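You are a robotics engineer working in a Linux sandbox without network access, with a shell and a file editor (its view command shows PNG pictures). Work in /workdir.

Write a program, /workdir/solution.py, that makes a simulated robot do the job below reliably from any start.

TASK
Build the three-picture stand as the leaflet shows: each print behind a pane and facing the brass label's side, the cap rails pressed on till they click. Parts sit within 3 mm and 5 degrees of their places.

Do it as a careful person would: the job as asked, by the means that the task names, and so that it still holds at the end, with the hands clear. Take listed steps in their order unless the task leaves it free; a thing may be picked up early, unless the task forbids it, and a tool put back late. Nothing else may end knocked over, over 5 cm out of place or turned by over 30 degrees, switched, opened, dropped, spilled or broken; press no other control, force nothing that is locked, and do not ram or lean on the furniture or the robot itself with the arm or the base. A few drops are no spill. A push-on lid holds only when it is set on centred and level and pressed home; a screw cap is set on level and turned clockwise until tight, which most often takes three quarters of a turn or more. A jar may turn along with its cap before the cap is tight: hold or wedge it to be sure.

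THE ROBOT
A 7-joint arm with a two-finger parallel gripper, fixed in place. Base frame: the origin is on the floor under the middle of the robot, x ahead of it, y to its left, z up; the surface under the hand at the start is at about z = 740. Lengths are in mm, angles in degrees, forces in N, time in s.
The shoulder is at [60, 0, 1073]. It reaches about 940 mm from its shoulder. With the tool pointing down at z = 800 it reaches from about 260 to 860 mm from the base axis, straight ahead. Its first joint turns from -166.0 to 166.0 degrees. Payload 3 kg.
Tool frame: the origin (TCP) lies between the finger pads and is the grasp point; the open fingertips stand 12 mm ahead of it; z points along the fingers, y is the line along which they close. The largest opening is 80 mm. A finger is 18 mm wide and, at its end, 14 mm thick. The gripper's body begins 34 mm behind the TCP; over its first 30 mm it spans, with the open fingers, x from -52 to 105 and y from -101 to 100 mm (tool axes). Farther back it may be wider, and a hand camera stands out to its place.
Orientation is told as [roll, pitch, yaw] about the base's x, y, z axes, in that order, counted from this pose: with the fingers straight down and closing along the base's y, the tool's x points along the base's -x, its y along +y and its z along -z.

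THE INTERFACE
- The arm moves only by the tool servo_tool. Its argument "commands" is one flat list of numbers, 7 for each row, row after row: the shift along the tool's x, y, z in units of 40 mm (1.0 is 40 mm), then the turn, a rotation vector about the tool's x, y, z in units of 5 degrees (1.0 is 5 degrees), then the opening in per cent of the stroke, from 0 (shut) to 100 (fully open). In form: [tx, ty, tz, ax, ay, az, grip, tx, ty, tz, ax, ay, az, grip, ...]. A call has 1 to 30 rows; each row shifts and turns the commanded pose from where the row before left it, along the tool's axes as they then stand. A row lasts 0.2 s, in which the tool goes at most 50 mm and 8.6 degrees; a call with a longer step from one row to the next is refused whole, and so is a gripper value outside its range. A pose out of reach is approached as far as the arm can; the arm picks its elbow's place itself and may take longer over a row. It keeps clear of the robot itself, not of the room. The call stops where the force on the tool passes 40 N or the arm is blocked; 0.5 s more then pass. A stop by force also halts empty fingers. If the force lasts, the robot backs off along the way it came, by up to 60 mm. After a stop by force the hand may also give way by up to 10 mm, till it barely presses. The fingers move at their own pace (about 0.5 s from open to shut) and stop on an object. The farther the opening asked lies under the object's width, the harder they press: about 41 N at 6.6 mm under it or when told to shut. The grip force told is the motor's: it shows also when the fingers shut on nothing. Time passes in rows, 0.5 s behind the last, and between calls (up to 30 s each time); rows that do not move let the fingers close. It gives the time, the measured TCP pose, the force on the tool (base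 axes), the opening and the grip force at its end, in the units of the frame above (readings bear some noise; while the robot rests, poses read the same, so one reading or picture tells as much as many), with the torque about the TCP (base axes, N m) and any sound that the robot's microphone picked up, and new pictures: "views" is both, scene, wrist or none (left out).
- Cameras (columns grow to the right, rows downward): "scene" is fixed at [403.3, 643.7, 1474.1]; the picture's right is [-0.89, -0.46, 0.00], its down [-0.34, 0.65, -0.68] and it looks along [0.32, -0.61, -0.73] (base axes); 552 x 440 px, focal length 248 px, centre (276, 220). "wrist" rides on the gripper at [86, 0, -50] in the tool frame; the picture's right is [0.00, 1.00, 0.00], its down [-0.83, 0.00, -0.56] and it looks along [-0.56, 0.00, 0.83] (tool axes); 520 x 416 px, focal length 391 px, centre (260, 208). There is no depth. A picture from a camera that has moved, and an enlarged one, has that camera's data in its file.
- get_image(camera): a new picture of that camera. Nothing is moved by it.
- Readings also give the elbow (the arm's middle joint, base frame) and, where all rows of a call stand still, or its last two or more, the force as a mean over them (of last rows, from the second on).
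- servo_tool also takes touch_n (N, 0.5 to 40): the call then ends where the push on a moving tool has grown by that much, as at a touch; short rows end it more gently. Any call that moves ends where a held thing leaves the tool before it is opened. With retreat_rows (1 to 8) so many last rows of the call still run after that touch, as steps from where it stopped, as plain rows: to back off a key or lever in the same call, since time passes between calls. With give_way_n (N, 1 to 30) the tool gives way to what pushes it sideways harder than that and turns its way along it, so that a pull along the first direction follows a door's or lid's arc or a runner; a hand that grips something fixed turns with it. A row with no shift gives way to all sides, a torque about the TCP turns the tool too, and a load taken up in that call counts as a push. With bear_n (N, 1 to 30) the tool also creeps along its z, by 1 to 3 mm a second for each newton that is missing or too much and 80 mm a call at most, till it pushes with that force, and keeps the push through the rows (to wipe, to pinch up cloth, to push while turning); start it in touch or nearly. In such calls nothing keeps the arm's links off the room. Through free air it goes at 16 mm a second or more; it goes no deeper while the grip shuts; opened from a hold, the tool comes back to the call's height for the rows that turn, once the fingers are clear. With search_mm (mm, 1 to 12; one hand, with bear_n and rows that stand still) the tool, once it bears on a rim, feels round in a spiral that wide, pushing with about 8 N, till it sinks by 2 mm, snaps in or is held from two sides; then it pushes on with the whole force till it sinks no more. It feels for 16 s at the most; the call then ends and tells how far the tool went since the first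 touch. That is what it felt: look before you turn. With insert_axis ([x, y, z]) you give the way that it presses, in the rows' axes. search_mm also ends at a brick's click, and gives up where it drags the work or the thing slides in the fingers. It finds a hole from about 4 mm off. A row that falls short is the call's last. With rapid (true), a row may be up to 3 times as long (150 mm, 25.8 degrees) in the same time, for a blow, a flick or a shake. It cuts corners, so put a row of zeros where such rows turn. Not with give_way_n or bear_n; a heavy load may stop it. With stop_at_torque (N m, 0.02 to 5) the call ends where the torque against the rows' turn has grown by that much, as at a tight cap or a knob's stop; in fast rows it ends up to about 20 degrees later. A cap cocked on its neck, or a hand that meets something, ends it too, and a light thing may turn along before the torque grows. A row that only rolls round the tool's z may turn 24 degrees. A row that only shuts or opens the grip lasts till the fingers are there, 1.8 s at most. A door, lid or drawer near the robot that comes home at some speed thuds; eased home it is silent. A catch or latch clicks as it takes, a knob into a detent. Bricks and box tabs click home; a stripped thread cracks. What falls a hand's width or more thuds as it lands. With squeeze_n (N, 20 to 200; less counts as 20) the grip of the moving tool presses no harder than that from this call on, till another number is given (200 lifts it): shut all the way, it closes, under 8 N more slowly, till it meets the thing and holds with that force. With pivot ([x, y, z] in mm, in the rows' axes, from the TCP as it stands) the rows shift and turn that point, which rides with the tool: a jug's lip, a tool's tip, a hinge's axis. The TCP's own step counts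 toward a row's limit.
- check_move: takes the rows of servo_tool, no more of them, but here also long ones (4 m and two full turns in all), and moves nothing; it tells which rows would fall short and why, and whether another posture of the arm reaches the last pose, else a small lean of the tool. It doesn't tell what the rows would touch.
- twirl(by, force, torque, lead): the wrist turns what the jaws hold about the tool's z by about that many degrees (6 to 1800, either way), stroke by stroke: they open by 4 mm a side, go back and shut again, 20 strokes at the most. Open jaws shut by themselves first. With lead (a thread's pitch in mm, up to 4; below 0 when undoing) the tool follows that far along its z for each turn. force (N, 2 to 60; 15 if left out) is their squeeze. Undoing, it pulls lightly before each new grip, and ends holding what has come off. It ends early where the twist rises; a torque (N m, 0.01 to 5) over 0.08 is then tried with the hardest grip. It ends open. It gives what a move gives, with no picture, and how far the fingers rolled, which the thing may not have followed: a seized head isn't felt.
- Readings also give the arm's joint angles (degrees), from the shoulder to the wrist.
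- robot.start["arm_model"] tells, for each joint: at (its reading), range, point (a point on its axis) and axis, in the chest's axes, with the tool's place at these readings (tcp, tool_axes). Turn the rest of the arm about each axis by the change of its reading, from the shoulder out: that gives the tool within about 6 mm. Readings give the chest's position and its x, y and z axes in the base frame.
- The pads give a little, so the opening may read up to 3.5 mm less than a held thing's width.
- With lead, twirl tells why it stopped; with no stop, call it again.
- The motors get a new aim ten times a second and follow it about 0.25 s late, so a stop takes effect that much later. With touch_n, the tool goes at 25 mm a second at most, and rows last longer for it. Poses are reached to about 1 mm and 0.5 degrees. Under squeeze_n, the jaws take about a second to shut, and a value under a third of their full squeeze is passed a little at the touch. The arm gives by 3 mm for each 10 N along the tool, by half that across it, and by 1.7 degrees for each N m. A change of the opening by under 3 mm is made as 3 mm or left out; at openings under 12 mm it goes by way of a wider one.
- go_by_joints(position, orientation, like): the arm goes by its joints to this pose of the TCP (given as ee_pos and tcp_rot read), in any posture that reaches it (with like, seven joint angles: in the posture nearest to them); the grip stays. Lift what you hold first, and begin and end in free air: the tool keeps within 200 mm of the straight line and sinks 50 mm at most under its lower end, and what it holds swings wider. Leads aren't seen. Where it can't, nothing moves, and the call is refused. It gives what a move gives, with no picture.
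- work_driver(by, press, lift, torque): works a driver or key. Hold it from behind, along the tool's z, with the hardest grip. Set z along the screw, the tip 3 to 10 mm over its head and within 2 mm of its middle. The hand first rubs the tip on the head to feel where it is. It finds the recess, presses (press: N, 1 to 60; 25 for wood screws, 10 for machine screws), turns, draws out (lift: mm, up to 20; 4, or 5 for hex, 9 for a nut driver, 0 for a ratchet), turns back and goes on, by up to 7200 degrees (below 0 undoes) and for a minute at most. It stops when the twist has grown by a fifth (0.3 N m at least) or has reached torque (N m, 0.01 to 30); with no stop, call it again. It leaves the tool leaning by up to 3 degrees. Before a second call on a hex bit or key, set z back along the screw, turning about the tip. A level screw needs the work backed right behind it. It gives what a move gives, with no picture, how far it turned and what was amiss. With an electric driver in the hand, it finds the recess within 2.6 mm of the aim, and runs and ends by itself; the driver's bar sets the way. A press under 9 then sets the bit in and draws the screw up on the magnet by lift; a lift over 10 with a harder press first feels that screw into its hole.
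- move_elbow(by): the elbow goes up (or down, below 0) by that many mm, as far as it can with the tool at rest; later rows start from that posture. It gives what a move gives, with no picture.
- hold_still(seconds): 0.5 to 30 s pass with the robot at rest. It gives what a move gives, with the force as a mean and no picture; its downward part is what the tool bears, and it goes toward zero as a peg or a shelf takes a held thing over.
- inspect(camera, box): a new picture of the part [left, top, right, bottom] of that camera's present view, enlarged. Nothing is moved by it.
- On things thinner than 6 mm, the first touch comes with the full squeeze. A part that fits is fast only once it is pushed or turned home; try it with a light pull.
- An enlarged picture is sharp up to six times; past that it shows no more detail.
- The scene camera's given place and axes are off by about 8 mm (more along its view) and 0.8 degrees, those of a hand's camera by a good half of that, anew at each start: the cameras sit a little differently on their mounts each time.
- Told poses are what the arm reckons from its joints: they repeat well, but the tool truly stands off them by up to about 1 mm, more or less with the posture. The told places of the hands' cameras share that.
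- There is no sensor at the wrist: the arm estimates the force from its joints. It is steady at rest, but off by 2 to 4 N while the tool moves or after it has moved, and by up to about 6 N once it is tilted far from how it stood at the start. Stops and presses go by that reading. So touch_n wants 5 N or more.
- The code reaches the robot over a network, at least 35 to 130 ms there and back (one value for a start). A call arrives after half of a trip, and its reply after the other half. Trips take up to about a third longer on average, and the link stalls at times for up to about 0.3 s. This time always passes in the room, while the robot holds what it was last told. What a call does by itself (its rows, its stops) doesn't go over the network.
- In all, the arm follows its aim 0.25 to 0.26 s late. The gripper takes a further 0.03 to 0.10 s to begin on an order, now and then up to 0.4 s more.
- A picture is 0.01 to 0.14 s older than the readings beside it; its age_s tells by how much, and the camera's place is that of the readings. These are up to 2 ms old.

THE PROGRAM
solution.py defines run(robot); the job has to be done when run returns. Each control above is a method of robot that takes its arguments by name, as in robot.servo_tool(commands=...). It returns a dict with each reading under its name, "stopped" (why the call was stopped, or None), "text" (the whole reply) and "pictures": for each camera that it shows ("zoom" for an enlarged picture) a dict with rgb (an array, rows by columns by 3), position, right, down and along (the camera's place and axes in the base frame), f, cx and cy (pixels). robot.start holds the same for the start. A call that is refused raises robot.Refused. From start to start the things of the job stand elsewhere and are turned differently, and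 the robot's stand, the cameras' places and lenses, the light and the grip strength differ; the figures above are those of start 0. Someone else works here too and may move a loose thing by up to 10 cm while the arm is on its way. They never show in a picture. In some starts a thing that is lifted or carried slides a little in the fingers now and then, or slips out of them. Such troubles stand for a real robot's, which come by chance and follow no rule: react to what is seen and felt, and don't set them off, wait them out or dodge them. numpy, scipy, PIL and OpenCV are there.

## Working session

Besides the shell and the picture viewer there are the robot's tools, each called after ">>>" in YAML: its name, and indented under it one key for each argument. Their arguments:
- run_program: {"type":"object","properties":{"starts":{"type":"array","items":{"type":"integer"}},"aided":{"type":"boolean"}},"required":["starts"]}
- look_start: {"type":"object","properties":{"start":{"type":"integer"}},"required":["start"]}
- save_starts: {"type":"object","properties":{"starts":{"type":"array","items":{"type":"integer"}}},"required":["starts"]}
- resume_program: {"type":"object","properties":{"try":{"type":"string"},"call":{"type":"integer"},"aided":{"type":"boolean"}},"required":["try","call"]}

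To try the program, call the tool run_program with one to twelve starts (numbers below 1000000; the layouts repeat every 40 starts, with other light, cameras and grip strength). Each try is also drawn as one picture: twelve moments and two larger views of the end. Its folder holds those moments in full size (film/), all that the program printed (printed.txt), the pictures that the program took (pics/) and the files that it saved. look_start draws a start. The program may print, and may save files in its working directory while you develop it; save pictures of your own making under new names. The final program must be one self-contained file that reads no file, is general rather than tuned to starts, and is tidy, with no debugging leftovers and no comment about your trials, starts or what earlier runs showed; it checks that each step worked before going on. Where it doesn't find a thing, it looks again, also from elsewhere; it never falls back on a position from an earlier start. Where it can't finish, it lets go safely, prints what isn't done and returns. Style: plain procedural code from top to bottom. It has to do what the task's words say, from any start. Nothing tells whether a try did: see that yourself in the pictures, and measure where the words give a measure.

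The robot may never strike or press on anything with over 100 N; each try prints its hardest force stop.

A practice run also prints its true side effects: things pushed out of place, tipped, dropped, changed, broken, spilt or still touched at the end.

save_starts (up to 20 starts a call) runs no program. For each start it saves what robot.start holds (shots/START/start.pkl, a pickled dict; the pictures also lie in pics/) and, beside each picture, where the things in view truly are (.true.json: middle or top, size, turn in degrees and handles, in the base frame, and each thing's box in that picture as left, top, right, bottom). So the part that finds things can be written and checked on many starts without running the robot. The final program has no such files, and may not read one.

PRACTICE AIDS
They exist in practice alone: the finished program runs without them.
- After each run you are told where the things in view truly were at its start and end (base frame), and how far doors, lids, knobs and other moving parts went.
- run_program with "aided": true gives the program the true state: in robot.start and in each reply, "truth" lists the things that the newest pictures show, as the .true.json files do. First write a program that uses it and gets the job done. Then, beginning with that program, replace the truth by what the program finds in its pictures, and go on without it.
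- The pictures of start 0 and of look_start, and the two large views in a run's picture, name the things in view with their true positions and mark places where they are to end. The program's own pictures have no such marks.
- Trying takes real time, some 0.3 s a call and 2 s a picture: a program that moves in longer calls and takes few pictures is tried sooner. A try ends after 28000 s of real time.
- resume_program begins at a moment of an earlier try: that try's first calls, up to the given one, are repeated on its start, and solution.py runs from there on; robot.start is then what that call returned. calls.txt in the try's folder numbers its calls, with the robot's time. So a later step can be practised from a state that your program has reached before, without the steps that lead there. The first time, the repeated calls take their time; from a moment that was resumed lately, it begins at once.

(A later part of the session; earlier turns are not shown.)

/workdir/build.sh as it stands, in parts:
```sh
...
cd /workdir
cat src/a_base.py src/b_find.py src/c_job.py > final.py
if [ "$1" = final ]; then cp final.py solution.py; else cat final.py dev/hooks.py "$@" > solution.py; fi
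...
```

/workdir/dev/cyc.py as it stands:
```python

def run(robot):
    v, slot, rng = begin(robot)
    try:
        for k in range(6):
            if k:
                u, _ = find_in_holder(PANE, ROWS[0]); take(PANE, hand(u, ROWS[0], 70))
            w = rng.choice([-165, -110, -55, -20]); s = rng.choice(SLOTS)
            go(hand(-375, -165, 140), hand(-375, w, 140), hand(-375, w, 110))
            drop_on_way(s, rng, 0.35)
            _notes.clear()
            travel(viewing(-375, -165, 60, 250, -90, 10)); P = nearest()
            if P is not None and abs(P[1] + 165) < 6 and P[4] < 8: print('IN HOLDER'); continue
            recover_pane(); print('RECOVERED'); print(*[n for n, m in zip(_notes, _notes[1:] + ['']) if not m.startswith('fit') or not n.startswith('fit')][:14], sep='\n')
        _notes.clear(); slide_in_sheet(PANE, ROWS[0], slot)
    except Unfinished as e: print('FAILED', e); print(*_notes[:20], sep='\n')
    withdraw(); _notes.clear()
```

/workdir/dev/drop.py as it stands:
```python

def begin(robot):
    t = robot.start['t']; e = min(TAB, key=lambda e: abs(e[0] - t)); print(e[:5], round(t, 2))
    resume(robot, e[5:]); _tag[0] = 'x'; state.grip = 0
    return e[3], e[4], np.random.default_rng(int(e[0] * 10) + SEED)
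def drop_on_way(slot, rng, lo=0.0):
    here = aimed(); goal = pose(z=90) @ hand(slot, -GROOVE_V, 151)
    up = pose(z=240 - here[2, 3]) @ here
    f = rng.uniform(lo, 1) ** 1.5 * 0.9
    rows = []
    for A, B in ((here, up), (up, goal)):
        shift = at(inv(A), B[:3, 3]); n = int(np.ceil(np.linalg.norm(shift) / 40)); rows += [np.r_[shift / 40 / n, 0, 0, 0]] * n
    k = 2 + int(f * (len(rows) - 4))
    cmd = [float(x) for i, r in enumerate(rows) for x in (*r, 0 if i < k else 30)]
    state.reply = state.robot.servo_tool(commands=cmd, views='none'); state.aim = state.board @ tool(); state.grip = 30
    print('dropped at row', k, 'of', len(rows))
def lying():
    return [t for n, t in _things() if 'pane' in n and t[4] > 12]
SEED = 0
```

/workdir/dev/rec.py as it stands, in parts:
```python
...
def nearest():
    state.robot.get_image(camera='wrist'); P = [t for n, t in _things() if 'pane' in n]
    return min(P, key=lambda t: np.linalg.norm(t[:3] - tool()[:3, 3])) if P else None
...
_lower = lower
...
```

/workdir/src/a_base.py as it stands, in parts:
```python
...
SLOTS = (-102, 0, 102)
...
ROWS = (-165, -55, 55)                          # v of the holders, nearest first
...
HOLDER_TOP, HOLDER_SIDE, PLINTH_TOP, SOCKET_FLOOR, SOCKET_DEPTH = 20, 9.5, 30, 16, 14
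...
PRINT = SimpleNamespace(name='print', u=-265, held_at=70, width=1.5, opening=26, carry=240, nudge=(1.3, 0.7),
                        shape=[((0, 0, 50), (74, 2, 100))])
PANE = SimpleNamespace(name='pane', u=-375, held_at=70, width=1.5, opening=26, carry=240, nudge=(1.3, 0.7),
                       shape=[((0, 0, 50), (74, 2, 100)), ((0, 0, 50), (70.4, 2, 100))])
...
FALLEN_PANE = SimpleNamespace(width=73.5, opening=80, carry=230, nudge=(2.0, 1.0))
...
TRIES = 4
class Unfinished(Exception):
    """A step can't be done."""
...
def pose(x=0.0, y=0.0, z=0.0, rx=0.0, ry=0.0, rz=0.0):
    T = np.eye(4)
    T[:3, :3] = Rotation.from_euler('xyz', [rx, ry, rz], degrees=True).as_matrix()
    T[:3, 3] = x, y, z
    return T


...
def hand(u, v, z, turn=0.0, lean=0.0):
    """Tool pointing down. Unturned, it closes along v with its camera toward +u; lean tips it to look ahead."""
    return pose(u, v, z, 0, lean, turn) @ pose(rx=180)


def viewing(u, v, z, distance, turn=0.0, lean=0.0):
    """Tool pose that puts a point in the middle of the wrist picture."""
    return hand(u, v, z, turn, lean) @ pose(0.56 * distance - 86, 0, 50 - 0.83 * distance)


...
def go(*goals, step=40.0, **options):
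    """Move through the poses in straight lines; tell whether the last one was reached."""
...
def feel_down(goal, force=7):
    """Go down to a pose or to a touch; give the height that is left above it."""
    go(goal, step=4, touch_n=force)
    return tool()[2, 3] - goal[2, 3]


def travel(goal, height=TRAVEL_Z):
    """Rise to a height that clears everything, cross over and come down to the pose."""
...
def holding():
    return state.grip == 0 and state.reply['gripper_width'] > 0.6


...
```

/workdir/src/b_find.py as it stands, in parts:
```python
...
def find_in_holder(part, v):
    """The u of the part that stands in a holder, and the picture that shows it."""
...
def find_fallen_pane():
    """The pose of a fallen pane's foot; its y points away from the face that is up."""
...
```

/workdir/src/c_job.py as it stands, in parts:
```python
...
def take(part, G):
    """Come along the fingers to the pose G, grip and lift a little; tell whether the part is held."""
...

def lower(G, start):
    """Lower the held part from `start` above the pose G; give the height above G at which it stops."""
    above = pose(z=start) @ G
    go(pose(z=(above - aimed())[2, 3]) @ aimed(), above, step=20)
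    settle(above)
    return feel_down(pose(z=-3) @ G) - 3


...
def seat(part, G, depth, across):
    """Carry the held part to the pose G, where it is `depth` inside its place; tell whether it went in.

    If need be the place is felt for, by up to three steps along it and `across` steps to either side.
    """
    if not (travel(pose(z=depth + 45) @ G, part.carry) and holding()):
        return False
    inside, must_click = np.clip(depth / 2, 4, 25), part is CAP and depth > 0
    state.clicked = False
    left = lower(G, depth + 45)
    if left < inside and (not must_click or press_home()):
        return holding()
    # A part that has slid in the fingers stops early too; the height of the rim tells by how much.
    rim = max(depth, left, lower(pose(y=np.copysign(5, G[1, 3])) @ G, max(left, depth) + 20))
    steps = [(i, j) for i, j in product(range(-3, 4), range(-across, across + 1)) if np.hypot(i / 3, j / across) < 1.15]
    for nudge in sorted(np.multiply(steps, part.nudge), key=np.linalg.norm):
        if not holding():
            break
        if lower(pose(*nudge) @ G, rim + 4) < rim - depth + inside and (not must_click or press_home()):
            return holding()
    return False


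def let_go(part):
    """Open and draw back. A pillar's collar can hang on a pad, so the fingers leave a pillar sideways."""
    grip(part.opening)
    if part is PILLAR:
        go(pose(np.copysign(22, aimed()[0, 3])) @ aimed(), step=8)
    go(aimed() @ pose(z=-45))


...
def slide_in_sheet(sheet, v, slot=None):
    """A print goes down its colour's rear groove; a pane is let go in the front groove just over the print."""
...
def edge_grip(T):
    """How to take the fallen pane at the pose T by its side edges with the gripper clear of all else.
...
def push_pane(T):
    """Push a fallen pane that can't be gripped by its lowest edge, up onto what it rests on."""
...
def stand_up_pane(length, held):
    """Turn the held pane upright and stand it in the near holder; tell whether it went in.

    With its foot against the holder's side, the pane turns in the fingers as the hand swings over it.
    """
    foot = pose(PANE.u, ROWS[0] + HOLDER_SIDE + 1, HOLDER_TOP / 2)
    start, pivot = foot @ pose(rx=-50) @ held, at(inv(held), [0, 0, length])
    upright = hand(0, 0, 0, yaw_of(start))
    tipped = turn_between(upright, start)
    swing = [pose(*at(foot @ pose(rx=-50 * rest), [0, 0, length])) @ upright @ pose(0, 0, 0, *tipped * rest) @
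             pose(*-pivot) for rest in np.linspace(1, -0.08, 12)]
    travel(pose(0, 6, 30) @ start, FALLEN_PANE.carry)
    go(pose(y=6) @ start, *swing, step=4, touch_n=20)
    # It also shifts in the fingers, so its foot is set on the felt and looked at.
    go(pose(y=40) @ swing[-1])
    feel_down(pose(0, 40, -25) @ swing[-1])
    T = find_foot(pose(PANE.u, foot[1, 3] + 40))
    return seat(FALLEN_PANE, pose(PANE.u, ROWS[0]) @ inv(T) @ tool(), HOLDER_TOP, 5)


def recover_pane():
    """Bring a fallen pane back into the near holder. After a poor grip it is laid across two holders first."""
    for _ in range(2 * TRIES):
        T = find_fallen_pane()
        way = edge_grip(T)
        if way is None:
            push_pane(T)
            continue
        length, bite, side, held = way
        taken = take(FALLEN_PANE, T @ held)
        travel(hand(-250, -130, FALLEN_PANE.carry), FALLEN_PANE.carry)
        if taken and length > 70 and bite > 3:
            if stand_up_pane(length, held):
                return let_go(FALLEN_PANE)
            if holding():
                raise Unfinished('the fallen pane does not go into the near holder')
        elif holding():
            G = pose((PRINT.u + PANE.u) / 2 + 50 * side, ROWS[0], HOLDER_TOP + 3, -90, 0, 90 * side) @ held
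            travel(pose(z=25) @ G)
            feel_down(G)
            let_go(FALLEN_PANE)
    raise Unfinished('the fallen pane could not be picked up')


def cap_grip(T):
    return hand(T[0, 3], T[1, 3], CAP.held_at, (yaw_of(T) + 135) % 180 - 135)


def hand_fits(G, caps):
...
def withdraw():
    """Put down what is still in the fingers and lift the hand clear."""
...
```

```bash
cd /workdir && python3 - <<'EOF'
c = open('src/c_job.py').read()
old = c[c.index("def recover_pane():"):c.index("def cap_grip(T):")]
new = '''def recover_pane():
    """Bring a fallen pane back into the near holder. After a poor grip it is laid across two holders first."""
    unturned = hand(-250, -130, FALLEN_PANE.carry)
    for _ in range(2 * TRIES):
        T = find_fallen_pane()
        way = edge_grip(T)
        if way is None:
            push_pane(T)
            continue
        length, bite, side, held = way
        taken = take(FALLEN_PANE, T @ held)
        travel(unturned, FALLEN_PANE.carry)
        if taken and length > 70 and bite > 3:
            if stand_up_pane(length, held):
                let_go(FALLEN_PANE)
                return travel(unturned)
            if holding():
                raise Unfinished('the fallen pane does not go into the near holder')
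        elif holding():
            G = pose((PRINT.u + PANE.u) / 2 + 50 * side, ROWS[0], HOLDER_TOP + 3, -90, 0, 90 * side) @ held
            travel(pose(z=25) @ G)
            feel_down(G)
            let_go(FALLEN_PANE)
        travel(unturned)
    raise Unfinished('the fallen pane could not be picked up')


'''
c = c.replace(old, new)
open('src/c_job.py', 'w').write(c)
EOF
./build.sh dev/res.py dev/tab.py dev/drop.py dev/rec.py dev/cyc.py
```

```text
971 final.py
```

>>> resume_program:
  try: "061_start144"
  call: 231
  aided: true

```text
start 144: the program ran to its end; ended at 447 s after 41 calls; force stops 0; side effects: none; picture: runs/086_start144/film.png
truly, at the start (base frame, mm): grooved gilt frame middle [719.0, 394.0, 808.0], turned -45.0 degrees; red flower print middle [268.0, 692.0, 799.0], turned -45.0 degrees; acrylic pane middle [268.0, 847.0, 799.0], turned -45.0 degrees; grooved gilt frame middle [641.0, 316.0, 808.0], turned -45.0 degrees; blue flower print middle [190.0, 614.0, 799.0], turned -45.0 degrees; acrylic pane middle [190.0, 770.0, 799.0], turned -45.0 degrees; grooved gilt frame middle [564.0, 238.0, 808.0], turned -45.0 degrees; yellow flower print middle [345.0, 770.0, 799.0], turned -45.0 degrees; acrylic pane middle [112.0, 692.0, 799.0], turned -45.0 degrees; brass pillar middle [776.0, 295.0, 810.0], turned -45.0 degrees; brass pillar middle [705.0, 224.0, 810.0], turned -45.0 degrees; cap rail middle [302.0, 528.0, 756.0], turned -41.0 degrees; cap rail middle [390.0, 460.0, 756.0], turned -178.0 degrees; cap rail middle [462.0, 360.0, 756.0], turned -14.0 degrees
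truly, at the end (base frame, mm): grooved gilt frame middle [421.0, 614.0, 824.0], turned -45.0 degrees; red flower print middle [423.0, 616.0, 832.0], turned -45.0 degrees; acrylic pane middle [116.0, 755.0, 750.0], turned -119.0 degrees; grooved gilt frame middle [493.0, 542.0, 824.0], turned -45.0 degrees; blue flower print middle [495.0, 545.0, 832.0], turned -45.0 degrees; acrylic pane middle [491.0, 541.0, 832.0], turned -45.0 degrees; grooved gilt frame middle [566.0, 470.0, 824.0], turned -45.0 degrees; yellow flower print middle [568.0, 472.0, 832.0], turned -45.0 degrees; acrylic pane middle [419.0, 613.0, 832.0], turned -45.0 degrees; cap rail middle [302.0, 528.0, 756.0], turned -41.0 degrees; cap rail middle [390.0, 460.0, 756.0], turned -178.0 degrees; cap rail middle [462.0, 360.0, 756.0], turned -14.0 degrees; mantel job board middle [454.0, 503.0, 754.0], turned -45.0 degrees; walnut plinth middle [493.0, 542.0, 764.0], turned -45.0 degrees; leaflet middle [686.0, 727.0, 873.0], turned -57.0 degrees
(376.3, '061_start144', 231, 55, 102) 376.3
dropped at row 7 of 17
FAILED the held pane's foot was not found
fit [-256.9  -84.2   15.2] foot -90 yaw -0.1 tilt 73.4 roll -0.0 0.73 [array([-256.3,  -84.2,   14.9,   -0. ,   74. ])]
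fit [-256.8  -84.1   15.2] foot -90 yaw 0.1 tilt 73.8 roll -0.4 0.72 [array([-256.3,  -84.2,   14.9,   -0. ,   74. ])]
grip (80, 6, 1) [-256.7  -56.7   28.4   -0.4   16.2  -90. ]
take True w 73.1 tool [-257.   -56.2   53.3   -0.4   16.2  -90. ] pane [-257.   -83.5   39.9   -0.    74. ]
t440 x ['stopped in row 2: the held thing left the tool; the commande']
   LOST at [-375.6 -159.9   93.8    0.2   -2.7  -89.9]
```

```bash
cd /workdir && tail -8 runs/086_start144/log.txt | cut -c1-400; tail -12 runs/086_start144/calls.txt; ls runs/086_start144/pics | tail -4
```

```text
[378 #3]       !! ['heard: thud']
[398 #15] fit [-256.9  -84.2   15.2] foot -90 yaw -0.1 tilt 73.4 roll -0.0 0.73 [array([-256.3,  -84.2,   14.9,   -0. ,   74. ])]
[411 #24] fit [-256.8  -84.1   15.2] foot -90 yaw 0.1 tilt 73.8 roll -0.4 0.72 [array([-256.3,  -84.2,   14.9,   -0. ,   74. ])]
[411 #24] grip (80, 6, 1) [-256.7  -56.7   28.4   -0.4   16.2  -90. ]
[423 #31]    take fallen [-256.7  -56.7   28.4   -0.4   16.2  -90. ] -> True tool [-257.   -56.2   53.3   -0.4   16.2  -90. ] F [ 2.9 -0.9  0.3] w 73.1
[438 #36]       !! ['stopped in row 2: the held thing left the tool; the commanded pose is now the measured one']
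261 422.2 s servo_tool
262 423.4 s servo_tool
263 423.5 s get_image
264 427.7 s servo_tool
265 431.9 s servo_tool
266 438.5 s servo_tool
267 439.6 s servo_tool
268 440.7 s servo_tool
269 442.7 s servo_tool
270 443.7 s servo_tool
271 443.8 s get_image
272 447.2 s servo_tool
306_wrist.json
306_wrist.png
315_wrist.json
315_wrist.png
```

View /workdir/runs/086_start144/film.png

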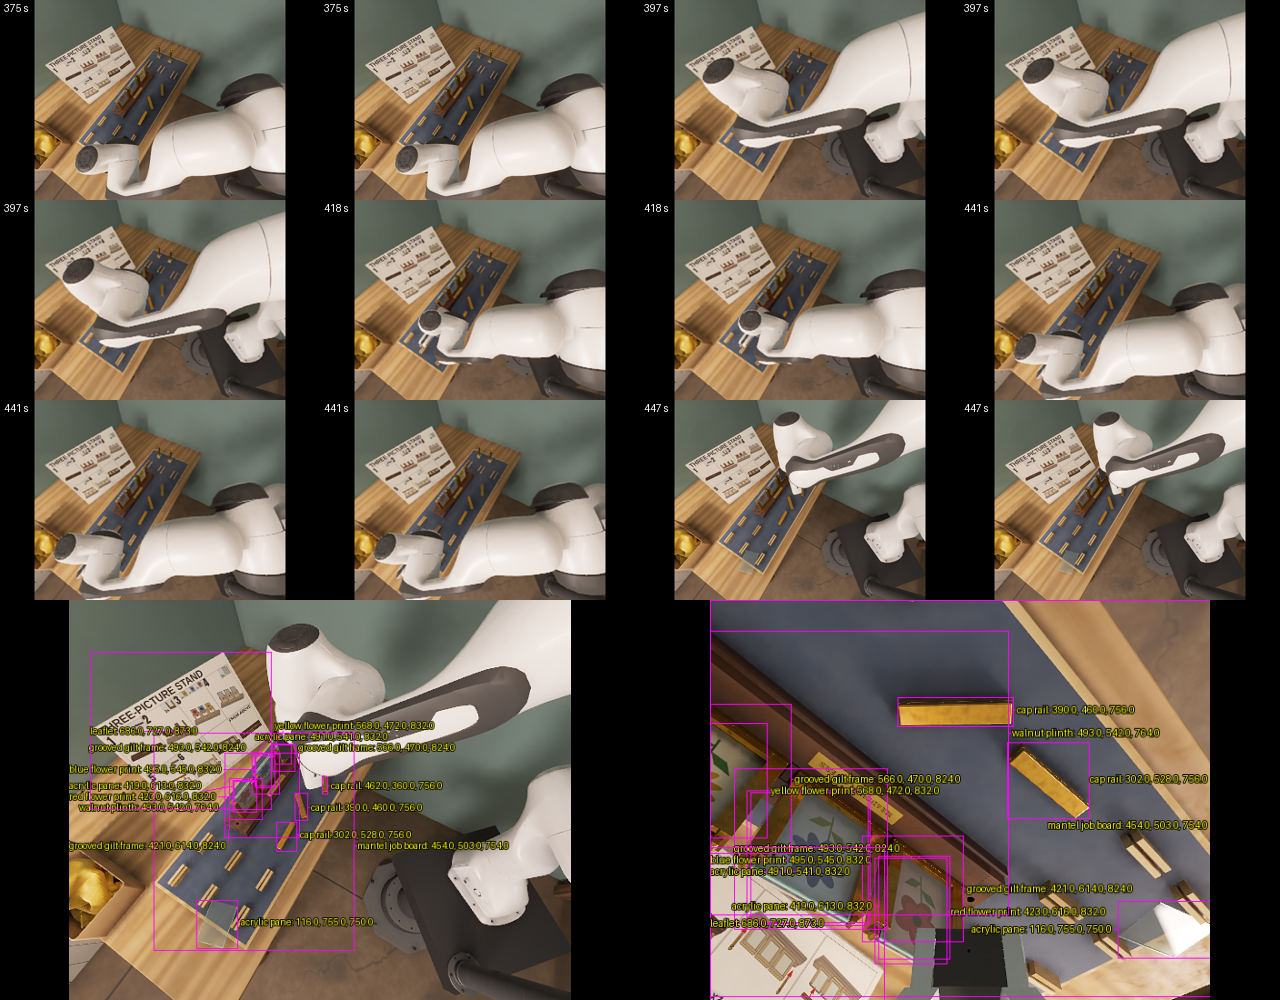

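```bash
cd /workdir && python3 - <<'EOF'
c = open('src/c_job.py').read()
c = c.replace("np.linspace(1, -0.08, 12)", "np.linspace(1, 0.02, 11)")
c = c.replace("""    go(pose(y=40) @ swing[-1])
    feel_down(pose(0, 40, -25) @ swing[-1])
""", """    go(pose(y=40) @ swing[-1], step=10)
    feel_down(pose(0, 40, -25) @ swing[-1])
    if not holding():
        return False
""")
open('src/c_job.py', 'w').write(c)
EOF
./build.sh dev/res.py dev/tab.py dev/drop.py dev/rec.py dev/cyc.py
```

```text
973 final.py
```

>>> resume_program:
  try: "061_start144"
  call: 231
  aided: true

```text
start 144: the program ran to its end; ended at 1062 s after 427 calls; force stops 0; side effects: none; picture: runs/087_start144/film.png
truly, at the start (base frame, mm): grooved gilt frame middle [719.0, 394.0, 808.0], turned -45.0 degrees; red flower print middle [268.0, 692.0, 799.0], turned -45.0 degrees; acrylic pane middle [268.0, 847.0, 799.0], turned -45.0 degrees; grooved gilt frame middle [641.0, 316.0, 808.0], turned -45.0 degrees; blue flower print middle [190.0, 614.0, 799.0], turned -45.0 degrees; acrylic pane middle [190.0, 770.0, 799.0], turned -45.0 degrees; grooved gilt frame middle [564.0, 238.0, 808.0], turned -45.0 degrees; yellow flower print middle [345.0, 770.0, 799.0], turned -45.0 degrees; acrylic pane middle [112.0, 692.0, 799.0], turned -45.0 degrees; brass pillar middle [776.0, 295.0, 810.0], turned -45.0 degrees; brass pillar middle [705.0, 224.0, 810.0], turned -45.0 degrees; cap rail middle [302.0, 528.0, 756.0], turned -41.0 degrees; cap rail middle [390.0, 460.0, 756.0], turned -178.0 degrees; cap rail middle [462.0, 360.0, 756.0], turned -14.0 degrees
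truly, at the end (base frame, mm): grooved gilt frame middle [421.0, 614.0, 824.0], turned -45.0 degrees; red flower print middle [423.0, 616.0, 832.0], turned -45.0 degrees; acrylic pane middle [563.0, 468.0, 832.0], turned 135.0 degrees; grooved gilt frame middle [493.0, 542.0, 824.0], turned -45.0 degrees; blue flower print middle [495.0, 544.0, 832.0], turned -45.0 degrees; acrylic pane middle [491.0, 541.0, 832.0], turned -45.0 degrees; grooved gilt frame middle [565.0, 470.0, 824.0], turned -45.0 degrees; yellow flower print middle [567.0, 472.0, 832.0], turned -45.0 degrees; acrylic pane middle [419.0, 613.0, 832.0], turned -45.0 degrees; cap rail middle [302.0, 528.0, 756.0], turned -41.0 degrees; cap rail middle [390.0, 460.0, 756.0], turned -178.0 degrees; cap rail middle [462.0, 359.0, 756.0], turned -14.0 degrees; mantel job board middle [454.0, 503.0, 754.0], turned -45.0 degrees; walnut plinth middle [493.0, 542.0, 764.0], turned -45.0 degrees; leaflet middle [686.0, 727.0, 873.0], turned -57.0 degrees
.8   50.1    0.5   -0.2   -0.2] pane [-319.3 -165.5   45.9  -90.    90. ]
pivoted foot [-375.1 -112.6    0.    -1.8    0.    -3.5] tool [-374.  -113.4   86.7    0.2    1.2  -90. ] pane [-373.  -111.7   50.9   -5.     3. ]
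t641 x lower 14.56
lowered 14.6 tool [-373.6 -168.5  101.2    0.6    3.2  -86.1] pane [-372.3 -164.8   65.9   -1.     2. ]
t646 x lower 19.86
dropped at row 4 of 12
IN HOLDER
dropped at row 6 of 16
RECOVERED
fit [-285.1   11.3   12.9] foot -90 yaw 0.3 tilt 76.5 roll -0.3 0.63 [array([-285.2,   11.3,   12.9,   -0. ,   76. ])]
grip (64, 6, 1) [-285.1   23.8   21.    -0.3   13.5  -89.8]
take True w 73.1 tool [-284.9   23.6   46.5   -0.2   13.3  -90. ] pane [-284.5   10.6   37.9    1.    76. ]
fit [-319.6 -164.4   21.2] foot 0 yaw -89.8 tilt 90.2 roll 0.5 0.87 [array([-319.3, -164.1,   20.9,  -90. ,   90. ])]
grip (80, 6, 1) [-349.6 -164.6   26.1    0.5   -0.2    0.2]
take True w 72.9 tool [-349.7 -164.9   50.8    0.4   -0.3    0.2] pane [-318.6 -164.8   45.9  -90.    90. ]
pivoted foot [-374.9 -116.7    0.    -4.6    0.     0.6] tool [-374.9 -113.2   87.    -0.     0.7  -90.2] pane [-375.1 -112.4   49.9    1.     5. ]
t817 x lower 19.80
lowered 19.8 tool [-375.7 -167.3  106.8   -0.2    5.2  -90.7] pane [-376.5 -163.4   69.9    1.     1. ]
t821 x lower 19.60
dropped at row 6 of 17
RECOVERED
fit [-288.2  -35.5   17.4] foot -90 yaw 0.1 tilt 109.0 roll -0.2 0.83 [array([-288.1,  -35.4,   16.9,   -0. ,  109. ])]
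grip (80, 6, 1) [-288.3   -7.2   12.6   -0.2    1.   -89.9]
take True w 73.1 tool [-288.2   -7.    36.6   -0.     1.3  -89.9] pane [-288.1  -35.4   41.9   -0.   109. ]
pivoted foot [-375.  -116.1    0.    -4.1    0.     0.4] tool [-375.  -113.2   89.1    0.1    1.3  -90.2] pane [-375.1 -111.    49.9    1.     6. ]
lowered -0.7 tool [-376.2 -169.1   88.4    0.4    5.3  -90.6] pane [-375.8 -164.1   49.9   -0.     2. ]
dropped at row 6 of 11
RECOVERED
t945 x ['heard: thud']
fit [-371.2  -64.1   21. ] foot 87 yaw -2.6 tilt 90.1 roll 0.1 0.81 [array([-370.8,  -64.4,   20.9,   -3. ,   90. ])]
grip (80, 6, 1) [-372.6  -94.1   25.9    0.1   -0.1   87.4]
take True w 72.9 tool [-372.7  -94.3   50.4    0.1    0.    87.2] pane [-371.5  -63.7   45.9   -3.    90. ]
pivoted foot [-374.9 -117.5    0.    -5.4    0.     0.4] tool [-374.7 -112.8   86.4   -0.1    0.8  -90.1] pane [-375.1 -112.4   49.9    1.     6. ]
t1012 x lower 20.04
lowered 20.0 tool [-375.7 -167.9  106.5   -0.2    6.3  -90.3] pane [-376.5 -163.4   69.9    1.     1. ]
t1017 x lower 19.94
```

```bash
cd /workdir && cut -c1-170 runs/087_start144/printed.txt | head -24; grep -h -E "pivoted|lower \[-3[67][0-9.]* +-1[67]|seat fallen" runs/087_start144/log.txt runs/085_start145/log.txt | cut -c1-150
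```

```text
(376.3, '061_start144', 231, 55, 102) 376.3
dropped at row 7 of 17
RECOVERED
fit [-256.9  -83.8   15. ] foot -90 yaw 0.1 tilt 73.8 roll -0.3 0.75 [array([-256.3,  -84.2,   14.9,   -0. ,   74. ])]
grip (80, 6, 1) [-256.9  -56.4   28.1   -0.3   16.2  -90. ]
take True w 72.9 tool [-256.4  -56.7   52.5   -0.3   16.2  -89.9] pane [-256.3  -85.6   40.9    1.    74. ]
pivoted foot [-375.3 -108.5    0.     0.5    0.    -8.3] tool [-374.9 -112.8   87.4    0.1    0.9  -89.8] pane [-373.  -110.3   51.9  -11.     4. ]
t451 x lower 15.76
lowered 15.8 tool [-374.2 -168.1  103.2    0.1    0.6  -81. ] pane [-372.3 -166.2   67.9   -2.     4. ]
t454 x lower 20.06
t458 x lower 13.76
t461 x lower 14.66
t465 x lower 13.36
t468 x lower 15.26
t470 x lower 20.06
t472 x lower 20.06
t476 x lower 14.66
dropped at row 5 of 17
RECOVERED
fit [-303.7  -86.9   14.9] foot -95 yaw -5.5 tilt 74.3 roll -0.1 0.76 [array([-303.7,  -86.3,   14.9,   -5. ,   74. ])]
grip (44, 6, 1) [-304.3  -94.    18.    -0.1   15.7  -95.5]
take True w 72.9 tool [-304.5  -93.9   42.5    0.2   15.9  -95.5] pane [-303.7  -87.7   39.9   -5.    74. ]
fit [-319.2 -165.3   21.2] foot -0 yaw -90.1 tilt 90.1 roll 0.2 0.87 [array([-319.3, -165.5,   20.9,  -90. ,   90. ])]
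grip (80, 6, 1) [-349.2 -165.3   26.2    0.2   -0.1   -0.1]
[451 #45]    lower [-374.  -168.4   87.5    0.     0.4  -81.5] 65 -> 15.76 tool [-374.2 -168.1  103.2    0.1    0.6  -81. ] F [0.5 1.1 4. ] w 72.7
[454 #48]    lower [-374.  -173.4   87.5    0.     0.4  -81.5] 40 -> 20.06 tool [-373.8 -173.2  107.5    0.1    0.5  -81.6] F [1.8 0.3 3.8] w 72.7
[458 #51]    lower [-374.  -168.4   87.5    0.     0.4  -81.5] 24.06 -> 13.76 tool [-373.8 -167.5  101.2   -0.     0.9  -80.6] F [-1.4  3.4 -2.2] w 72
[461 #54]    lower [-374.  -169.4   87.5    0.     0.4  -81.5] 24.06 -> 14.66 tool [-374.1 -167.9  102.1    0.1    0.8  -80.6] F [ 2.5  2.9 -0.8] w 72
[465 #57]    lower [-374.  -167.4   87.5    0.     0.4  -81.5] 24.06 -> 13.36 tool [-374.2 -167.   100.8    0.1    0.8  -80.5] F [ 1.1  2.3 -1.1] w 72
[468 #60]    lower [-376.  -168.4   87.5    0.     0.4  -81.5] 24.06 -> 15.26 tool [-375.7 -167.7  102.7    0.3    0.6  -80.8] F [0.2 0.9 0.8] w 72.7
[470 #62]    lower [-374.  -170.4   87.5    0.     0.4  -81.5] 24.06 -> 20.06 tool [-373.7 -170.6  107.5    0.3    0.5  -81.3] F [-1.1  0.1  2.4] w 72
[472 #64]    lower [-374.  -166.4   87.5    0.     0.4  -81.5] 24.06 -> 20.06 tool [-373.6 -166.8  107.5    0.3    0.5  -81.3] F [-1.5  0.5  2.2] w 72
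[476 #67]    lower [-372.  -168.4   87.5    0.     0.4  -81.5] 24.06 -> 14.66 tool [-372.7 -167.7  102.1    0.3    0.8  -80.5] F [-0.4  0.9  0.9] w 72
[478 #69]    lower [-376.  -169.4   87.5    0.     0.4  -81.5] 24.06 -> 13.86 tool [-376.7 -168.2  101.3    0.4    0.9  -80.3] F [ 0.8 -0.5  1. ] w 72
[481 #72]    lower [-376.  -167.4   87.5    0.     0.4  -81.5] 24.06 -> 19.76 tool [-376.  -167.2  107.2    0.1    0.3  -81.3] F [ 0.4 -1.   1.7] w 72
[484 #74]    lower [-372.  -169.4   87.5    0.     0.4  -81.5] 24.06 -> 18.26 tool [-372.5 -169.1  105.7   -0.     0.3  -81.3] F [ 0.6 -0.7  1.1] w 72
[487 #77]    lower [-372.  -167.4   87.5    0.     0.4  -81.5] 24.06 -> 15.06 tool [-372.5 -166.5  102.5   -0.     0.5  -80.6] F [ 0.   1.  -1.3] w 72
[490 #80]    lower [-376.  -170.4   87.5    0.     0.4  -81.5] 24.06 -> 19.56 tool [-376.  -170.1  107.    -0.     0.3  -81.3] F [1.3 0.6 1.1] w 72.5
[492 #82]    lower [-376.  -166.4   87.5    0.     0.4  -81.5] 24.06 -> 13.96 tool [-376.  -166.1  101.4   -0.     0.5  -80.5] F [1.4 1.8 0.3] w 72.5
[496 #85]    lower [-372.  -170.4   87.5    0.     0.4  -81.5] 24.06 -> 19.76 tool [-372.3 -169.9  107.2   -0.     0.3  -81.3] F [ 0.4 -1.1  1.2] w 72
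[499 #87]    lower [-372.  -166.4   87.5    0.     0.4  -81.5] 24.06 -> -0.14 tool [-373.2 -165.7   87.3    0.3    0.8  -80.5] F [0.  0.4 3.7] w 72.5
[499 #87]    seat fallen [-374.  -168.4   87.5    0.     0.4  -81.5] 20 5 -> True 
[641 #173]    lower [-373.8 -168.4   86.7    0.3    3.   -86.5] 65 -> 14.56 tool [-373.6 -168.5  101.2    0.6    3.2  -86.1] F [ 0.8  0.2 -2.2] w 73.1
[646 #178]    lower [-373.8 -173.4   86.7    0.3    3.   -86.5] 40 -> 19.86 tool [-374.3 -173.2  106.5    0.6    3.3  -86.6] F [ 1.1 -0.3  3.1] w 73.1
[650 #180]    lower [-373.8 -168.4   86.7    0.3    3.   -86.5] 24 -> 0.06 tool [-374.5 -168.2   86.7    0.4    3.4  -86.1] F [ 0.8 -1.8  2.4] w 73.1
[650 #180]    seat fallen [-373.8 -168.4   86.7    0.3    3.   -86.5] 20 5 -> True 
[817 #284]    lower [-374.9 -168.5   87.    -0.1    5.3  -90.8] 65 -> 19.80 tool [-375.7 -167.3  106.8   -0.2    5.2  -90.7] F [ 1.  -1.4  2.9] w 73.5
[821 #288]    lower [-374.9 -173.5   87.    -0.1    5.3  -90.8] 40 -> 19.60 tool [-374.9 -173.5  106.6   -0.2    5.2  -90.7] F [-0.6 -1.3  3.9] w 73.5
[824 #290]    lower [-374.9 -168.5   87.    -0.1    5.3  -90.8] 24 -> 0.00 tool [-375.5 -168.7   87.    -0.2    5.2  -90.7] F [-0.4 -0.1  3.4] w 73.5
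[824 #290]    seat fallen [-374.9 -168.5   87.    -0.1    5.3  -90.8] 20 5 -> True 
[917 #341]    lower [-375.1 -168.5   89.1    0.1    5.4  -90.7] 65 -> -0.68 tool [-376.2 -169.1   88.4    0.4    5.3  -90.6] F [ 1.1 -0.4  2.8] w 73.5
[917 #342]    seat fallen [-375.1 -168.5   89.1    0.1    5.4  -90.7] 20 5 -> True 
[1012 #398]    lower [-374.8 -168.5   86.5   -0.1    6.2  -90.5] 65 -> 20.04 tool [-375.7 -167.9  106.5   -0.2    6.3  -90.3] F [ 1.6 -1.6  4.4] w 73.
[1017 #403]    lower [-374.8 -173.5   86.5   -0.1    6.2  -90.5] 40.04 -> 19.94 tool [-375.1 -174.4  106.4   -0.2    6.3  -90.3] F [ 0.4 -2.1  5.2] w 
[1021 #406]    lower [-374.8 -168.5   86.5   -0.1    6.2  -90.5] 24.04 -> -0.16 tool [-375.3 -168.9   86.3   -0.1    6.2  -90.4] F [ 1.1 -1.3  3.4] w 
[1021 #406]    seat fallen [-374.8 -168.5   86.5   -0.1    6.2  -90.5] 20 5 -> True 
[431 #74]    lower [-374.2 -168.5   91.1   -0.2   -4.2  -87.6] 65 -> 19.90 tool [-373.7 -167.6  111.    -0.1   -4.1  -87.4] F [0.5 1.8 0.5] w 73.3
[434 #77]    lower [-374.2 -173.5   91.1   -0.2   -4.2  -87.6] 40 -> 20.10 tool [-373.6 -172.9  111.2   -0.1   -4.1  -87.5] F [-1.7  1.3  1.2] w 73.3
[437 #79]    lower [-374.2 -168.5   91.1   -0.2   -4.2  -87.6] 24.10 -> 19.90 tool [-373.3 -168.1  111.    -0.1   -4.1  -87.4] F [-1.3  0.4  0.9] w 73
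[439 #81]    lower [-374.2 -169.5   91.1   -0.2   -4.2  -87.6] 24.10 -> 15.70 tool [-374.  -168.9  106.8   -0.1   -4.   -87.2] F [-1.8  1.  -1.7] w 73
[444 #87]    lower [-374.2 -167.5   91.1   -0.2   -4.2  -87.6] 24.10 -> 19.80 tool [-374.  -167.1  110.9   -0.1   -4.1  -87.4] F [-0.8  0.4  0.1] w 73
[447 #89]    lower [-376.2 -168.5   91.1   -0.2   -4.2  -87.6] 24.10 -> 1.10 tool [-375.9 -168.9   92.2   -0.3   -3.9  -86.8] F [-0.7  1.1 -0.8] w 73.
[447 #89]    seat fallen [-374.2 -168.5   91.1   -0.2   -4.2  -87.6] 20 5 -> True 
[581 #176]    lower [-374.9 -168.5   89.3    0.2    4.2   90.9] 65 -> 0.20 tool [-375.1 -167.6   89.5    0.1    4.4   91.1] F [-0.4  0.6  0.7] w 73.4
[581 #177]    seat fallen [-374.9 -168.5   89.3    0.2    4.2   90.9] 20 5 -> True 
```

```bash
cd /workdir && for f in $(grep -l -E "left the tool|Stopped" runs/0[0-6]*/printed.txt); do echo "== $f: $(grep -E 'left the tool|Stopped|LOST|is built' $f | cut -c1-120 | head -4 | tr '\n' '|')"; done 2>/dev/null | tail -40
```

```text
== runs/019_start0/printed.txt: Stopped: the pillar could not be brought into its hole. Not done: pillars.|
== runs/024_start41/printed.txt: Stopped: no sheet was found in its holder. Not done: panes, cap rails, pillars.|t257 sheet ['stopped in row 5: the held thing left the tool; the commande']|
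== runs/024_start7/printed.txt: Stopped: no sheet was found in its holder. Not done: prints, panes, cap rails, pillars.|t223 sheet ['heard: thud', 'stopped in row 12: the held thing left the tool; the command']|
== runs/031_start0/printed.txt: Stopped: the sheet does not stand in its place. Not done: prints, panes, cap rails, pillars.|
== runs/031_start18/printed.txt: Stopped: the sheet does not stand in its place. Not done: prints, panes, cap rails, pillars.|
== runs/031_start20/printed.txt: Stopped: the sheet does not stand in its place. Not done: prints, panes, cap rails, pillars.|
== runs/031_start23/printed.txt: Stopped: the sheet does not stand in its place. Not done: prints, panes, cap rails, pillars.|
== runs/032_start19/printed.txt: The stand is built.|t268 sheet ['stopped in row 4: the held thing left the tool; the commande']|
== runs/033_start29/printed.txt: The stand is built.|t71 frame ['stopped in row 3: the held thing left the tool; the commande']|   LOST at [225.3 -55.  205.9  -0.    0.2 -89.8]|
== runs/040_start84/printed.txt: Stopped: the pillar stayed in the fingers. Not done: pillars.|
== runs/051_start122/printed.txt: Stopped: the cap rail did not click. Not done: cap rails, pillars.|
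== runs/051_start125/printed.txt: Stopped: the pane does not go into the near holder. Not done: panes, cap rails, pillars.|
== runs/052_start125/printed.txt: Stopped: no pane was found in its holder. Not done: panes, cap rails, pillars.|t391 sheet ['heard: thud', 'stopped in row 12: the held thing left the tool; the command']|   LOST at [-117.   -77.5  239.2   -0.     0.4    0.1]|
== runs/058_start128/printed.txt: The stand is built.|t265 sheet ['stopped in row 4: the held thing left the tool; the commande']|   LOST at [-374.5 -165.2  223.5   -0.    -0.1    0.1]|
== runs/062_start211/printed.txt: Stopped: no pane was found in its holder. Not done: panes, cap rails, pillars.|
```

```bash
cd /workdir && python3 - <<'EOF'
c = open('src/c_job.py').read()
c = c.replace("def lower(G, start):", "def lower(part, G, start):")
c = c.replace("return feel_down(pose(z=-3) @ G) - 3", "return feel_down(pose(z=-3) @ G, 13 if part is FALLEN_PANE else 7) - 3")
c = c.replace("left = lower(G, depth + 45)", "left = lower(part, G, depth + 45)")
c = c.replace("rim = max(depth, left, lower(pose(", "rim = max(depth, left, lower(part, pose(")
c = c.replace("if lower(pose(*nudge) @ G", "if lower(part, pose(*nudge) @ G")
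open('src/c_job.py', 'w').write(c)
r = open('dev/rec.py').read()
r = r.replace("def lower(G, start):\n    r = _lower(G, start)", "def lower(part, G, start):\n    r = _lower(part, G, start)")
open('dev/rec.py', 'w').write(r)
open('dev/cyc.py', 'w').write('''
def brief():
    N = [n for n, m in zip(_notes, _notes[1:] + ['']) if not m.startswith('fit') or not n.startswith('fit')]
    out = []
    for n in N:
        if n.startswith('fit'): out.append(n[4:n.index('[array') if '[array' in n else None].replace('  ', ' '))
        elif n.startswith('grip'): out.append(n[:n.index(')') + 1])
        elif n.startswith('take'): out.append(n[:10])
        elif n.startswith('pivoted'): out.append('piv ' + n[n.index('pane [') + 26:])
        elif n.startswith('lowered'): out.append(n[:12])
        elif ' lower ' in n: out.append(n.split()[-1])
        else: out.append(n[:70])
    print('   ', ' | '.join(out)[:900]); _notes.clear()
def run(robot):
    v, slot, rng = begin(robot)
    try:
        for k in range(CYCLES):
            if k:
                u, _ = find_in_holder(PANE, ROWS[0]); take(PANE, hand(u, ROWS[0], 70))
            w = rng.choice([-165, -110, -55, -20]); s = rng.choice(SLOTS)
            go(hand(-375, -165, 140), hand(-375, w, 140), hand(-375, w, 110))
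            drop_on_way(s, rng, 0.35)
            _notes.clear()
            travel(viewing(-375, -165, 60, 250, -90, 10)); P = nearest()
            if P is not None and abs(P[1] + 165) < 6 and P[4] < 8: print('IN HOLDER'); continue
            recover_pane(); print('RECOVERED'); brief()
        _notes.clear(); slide_in_sheet(PANE, ROWS[0], slot)
    except Unfinished as e: print('FAILED', e); brief()
    withdraw(); _notes.clear()
CYCLES = 6
''')
EOF
grep -n "lower(" src/c_job.py | cut -c1-140; ./build.sh dev/res.py dev/tab.py dev/drop.py dev/rec.py dev/cyc.py
```

```text
21:def lower(part, G, start):
44:    left = lower(part, G, depth + 45)
48:    rim = max(depth, left, lower(part, pose(y=np.copysign(5, G[1, 3])) @ G, max(left, depth) + 20))
53:        if lower(part, pose(*nudge) @ G, rim + 4) < rim - depth + inside and (not must_click or press_home()):
973 final.py
```

>>> resume_program:
  try: "061_start146"
  call: 161
  aided: true

```text
start 146: the program ran to its end; ended at 285 s after 25 calls; force stops 0; side effects: none; picture: runs/088_start146/film.png
truly, at the start (base frame, mm): grooved gilt frame middle [613.0, 358.0, 808.0], turned -45.0 degrees; red flower print middle [161.0, 656.0, 799.0], turned -45.0 degrees; acrylic pane middle [161.0, 812.0, 799.0], turned -45.0 degrees; grooved gilt frame middle [535.0, 281.0, 808.0], turned -45.0 degrees; blue flower print middle [84.0, 579.0, 799.0], turned -45.0 degrees; acrylic pane middle [84.0, 734.0, 799.0], turned -45.0 degrees; grooved gilt frame middle [458.0, 203.0, 808.0], turned -45.0 degrees; yellow flower print middle [239.0, 734.0, 799.0], turned -45.0 degrees; acrylic pane middle [6.0, 656.0, 799.0], turned -45.0 degrees; brass pillar middle [670.0, 260.0, 810.0],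 turned -45.0 degrees; brass pillar middle [599.0, 189.0, 810.0], turned -45.0 degrees; cap rail middle [196.0, 493.0, 756.0], turned -41.0 degrees; cap rail middle [284.0, 404.0, 756.0], turned -48.0 degrees; cap rail middle [373.0, 316.0, 756.0], turned -43.0 degrees; mantel job board middle [348.0, 468.0, 754.0], turned -45.0 degrees; walnut plinth middle [387.0, 507.0, 764.0], turned -45.0 degrees
truly, at the end (base frame, mm): grooved gilt frame middle [324.0, 592.0, 824.0], turned -46.0 degrees; red flower print middle [326.0, 593.0, 832.0], turned -46.0 degrees; acrylic pane middle [180.0, 831.0, 799.0], turned -47.0 degrees; grooved gilt frame middle [395.0, 518.0, 824.0], turned -47.0 degrees; blue flower print middle [397.0, 520.0, 832.0], turned -47.0 degrees; acrylic pane middle [97.0, 754.0, 799.0], turned -47.0 degrees; grooved gilt frame middle [464.0, 444.0, 824.0], turned -46.0 degrees; yellow flower print middle [466.0, 445.0, 832.0], turned -46.0 degrees; acrylic pane middle [366.0, 527.0, 830.0], turned -45.0 degrees; brass pillar middle [670.0, 262.0, 810.0], turned -47.0 degrees; brass pillar middle [597.0, 194.0, 810.0], turned -47.0 degrees; cap rail middle [203.0, 509.0, 756.0], turned -43.0 degrees; cap rail middle [289.0, 418.0, 756.0], turned -50.0 degrees; cap rail middle [374.0, 328.0, 756.0], turned -45.0 degrees; mantel job board middle [354.0, 481.0, 754.0], turned -47.0 degrees; walnut plinth middle [394.0, 518.0, 764.0], turned -47.0 degrees
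(245.3, '061_start146', 161, -165, -102) 245.3
dropped at row 12 of 16
FAILED the fingers find no room beside the fallen pane
    [-385.6  -7.1  61.4] foot 104 yaw 3.6 tilt 32.5 roll 6.6 0.55 [] | NO GRIP
```

>>> resume_program:
  try: "061_start151"
  call: 233
  aided: true

```text
start 151: the program ran to its end; ended at 837 s after 296 calls; force stops 0; side effects: none; picture: runs/089_start151/film.png
truly, at the start (base frame, mm): grooved gilt frame middle [648.0, 394.0, 808.0], turned -45.0 degrees; red flower print middle [197.0, 692.0, 799.0], turned -45.0 degrees; acrylic pane middle [197.0, 847.0, 799.0], turned -45.0 degrees; grooved gilt frame middle [571.0, 316.0, 808.0], turned -45.0 degrees; blue flower print middle [119.0, 614.0, 799.0], turned -45.0 degrees; acrylic pane middle [119.0, 770.0, 799.0], turned -45.0 degrees; grooved gilt frame middle [493.0, 238.0, 808.0], turned -45.0 degrees; yellow flower print middle [275.0, 770.0, 799.0], turned -45.0 degrees; acrylic pane middle [41.0, 692.0, 799.0], turned -45.0 degrees; brass pillar middle [705.0, 295.0, 810.0], turned -45.0 degrees; brass pillar middle [634.0, 224.0, 810.0], turned -45.0 degrees; cap rail middle [231.0, 528.0, 756.0], turned -41.0 degrees; cap rail middle [320.0, 440.0, 756.0], turned -48.0 degrees; cap rail middle [408.0, 351.0, 756.0], turned -43.0 degrees; mantel job board middle [383.0, 503.0, 754.0], turned -45.0 degrees; walnut plinth middle [422.0, 542.0, 764.0], turned -45.0 degrees
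truly, at the end (base frame, mm): grooved gilt frame middle [349.0, 614.0, 824.0], turned -45.0 degrees; red flower print middle [351.0, 616.0, 832.0], turned -45.0 degrees; acrylic pane middle [309.0, 627.0, 828.0], turned -44.0 degrees; grooved gilt frame middle [422.0, 542.0, 824.0], turned -45.0 degrees; blue flower print middle [423.0, 543.0, 832.0], turned -45.0 degrees; acrylic pane middle [420.0, 540.0, 832.0], turned -45.0 degrees; grooved gilt frame middle [494.0, 471.0, 824.0], turned -45.0 degrees; yellow flower print middle [496.0, 473.0, 832.0], turned -45.0 degrees; acrylic pane middle [348.0, 612.0, 832.0], turned -45.0 degrees; cap rail middle [231.0, 528.0, 756.0], turned -41.0 degrees; cap rail middle [319.0, 439.0, 756.0], turned -48.0 degrees; cap rail middle [408.0, 351.0, 756.0], turned -43.0 degrees; mantel job board middle [383.0, 503.0, 754.0], turned -45.0 degrees; walnut plinth middle [422.0, 542.0, 764.0], turned -45.0 degrees
(362.4, '061_start151', 233, 55, 102) 362.4
dropped at row 6 of 16
RECOVERED
    [-265.7  28.1  15.8] foot -91 yaw -0.8 tilt 73.1 roll -0.4 0.89  | grip (80, 6, 1) | take True  | piv    -4.     6. ] | lowered 0.1 
dropped at row 4 of 12
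IN HOLDER
dropped at row 9 of 16
FAILED the fallen pane could not be picked up
    [-125.5  63.4  64.3] foot 76 yaw -7.7 tilt 50.0 roll -7.9 0.47 [] | grip (40, 6, 1) | t522 x take False | take False | [-128.1  57.4  64.3] foot 85 yaw -2.0 tilt 46.7 roll -3.1 0.47 [] | grip (36, 6, 1) | t567 x take False | take False | [-128.7  54.8  62.4] foot 85 yaw -2.0 tilt 44.5 roll -2.8 0.48 [] | grip (32, 6, 1) | t610 x take False | take False | [-51.4 52.8 64.5] foot 78 yaw -4.8 tilt 40.0 roll -6.0 0.51 [] | grip (32, 6, 1) | t654 x take False | take False | [-125.5  54.  64. ] foot 78 yaw -5.6 tilt 45.5 roll -6.8 0.47 [] | grip (28, 6, 1) | t700 x take False | take False | [-125.3  53.2  60.9] foot 77 yaw -5.3 tilt 40.6 roll -6.4 0.51 [] | grip (32, 6, 1) | t743 x take False | take False | [-52.8 51.3 64.5] foot 80 yaw -3.9 tilt 39.3 roll -5.2 0.52 [] | grip (32, 6, 1) | t788 x take False | take False | [-130.1  63.4  63.7] foot 84 yaw -2.7 tilt 49.3 roll -3.5 0.46 [] | grip (
```

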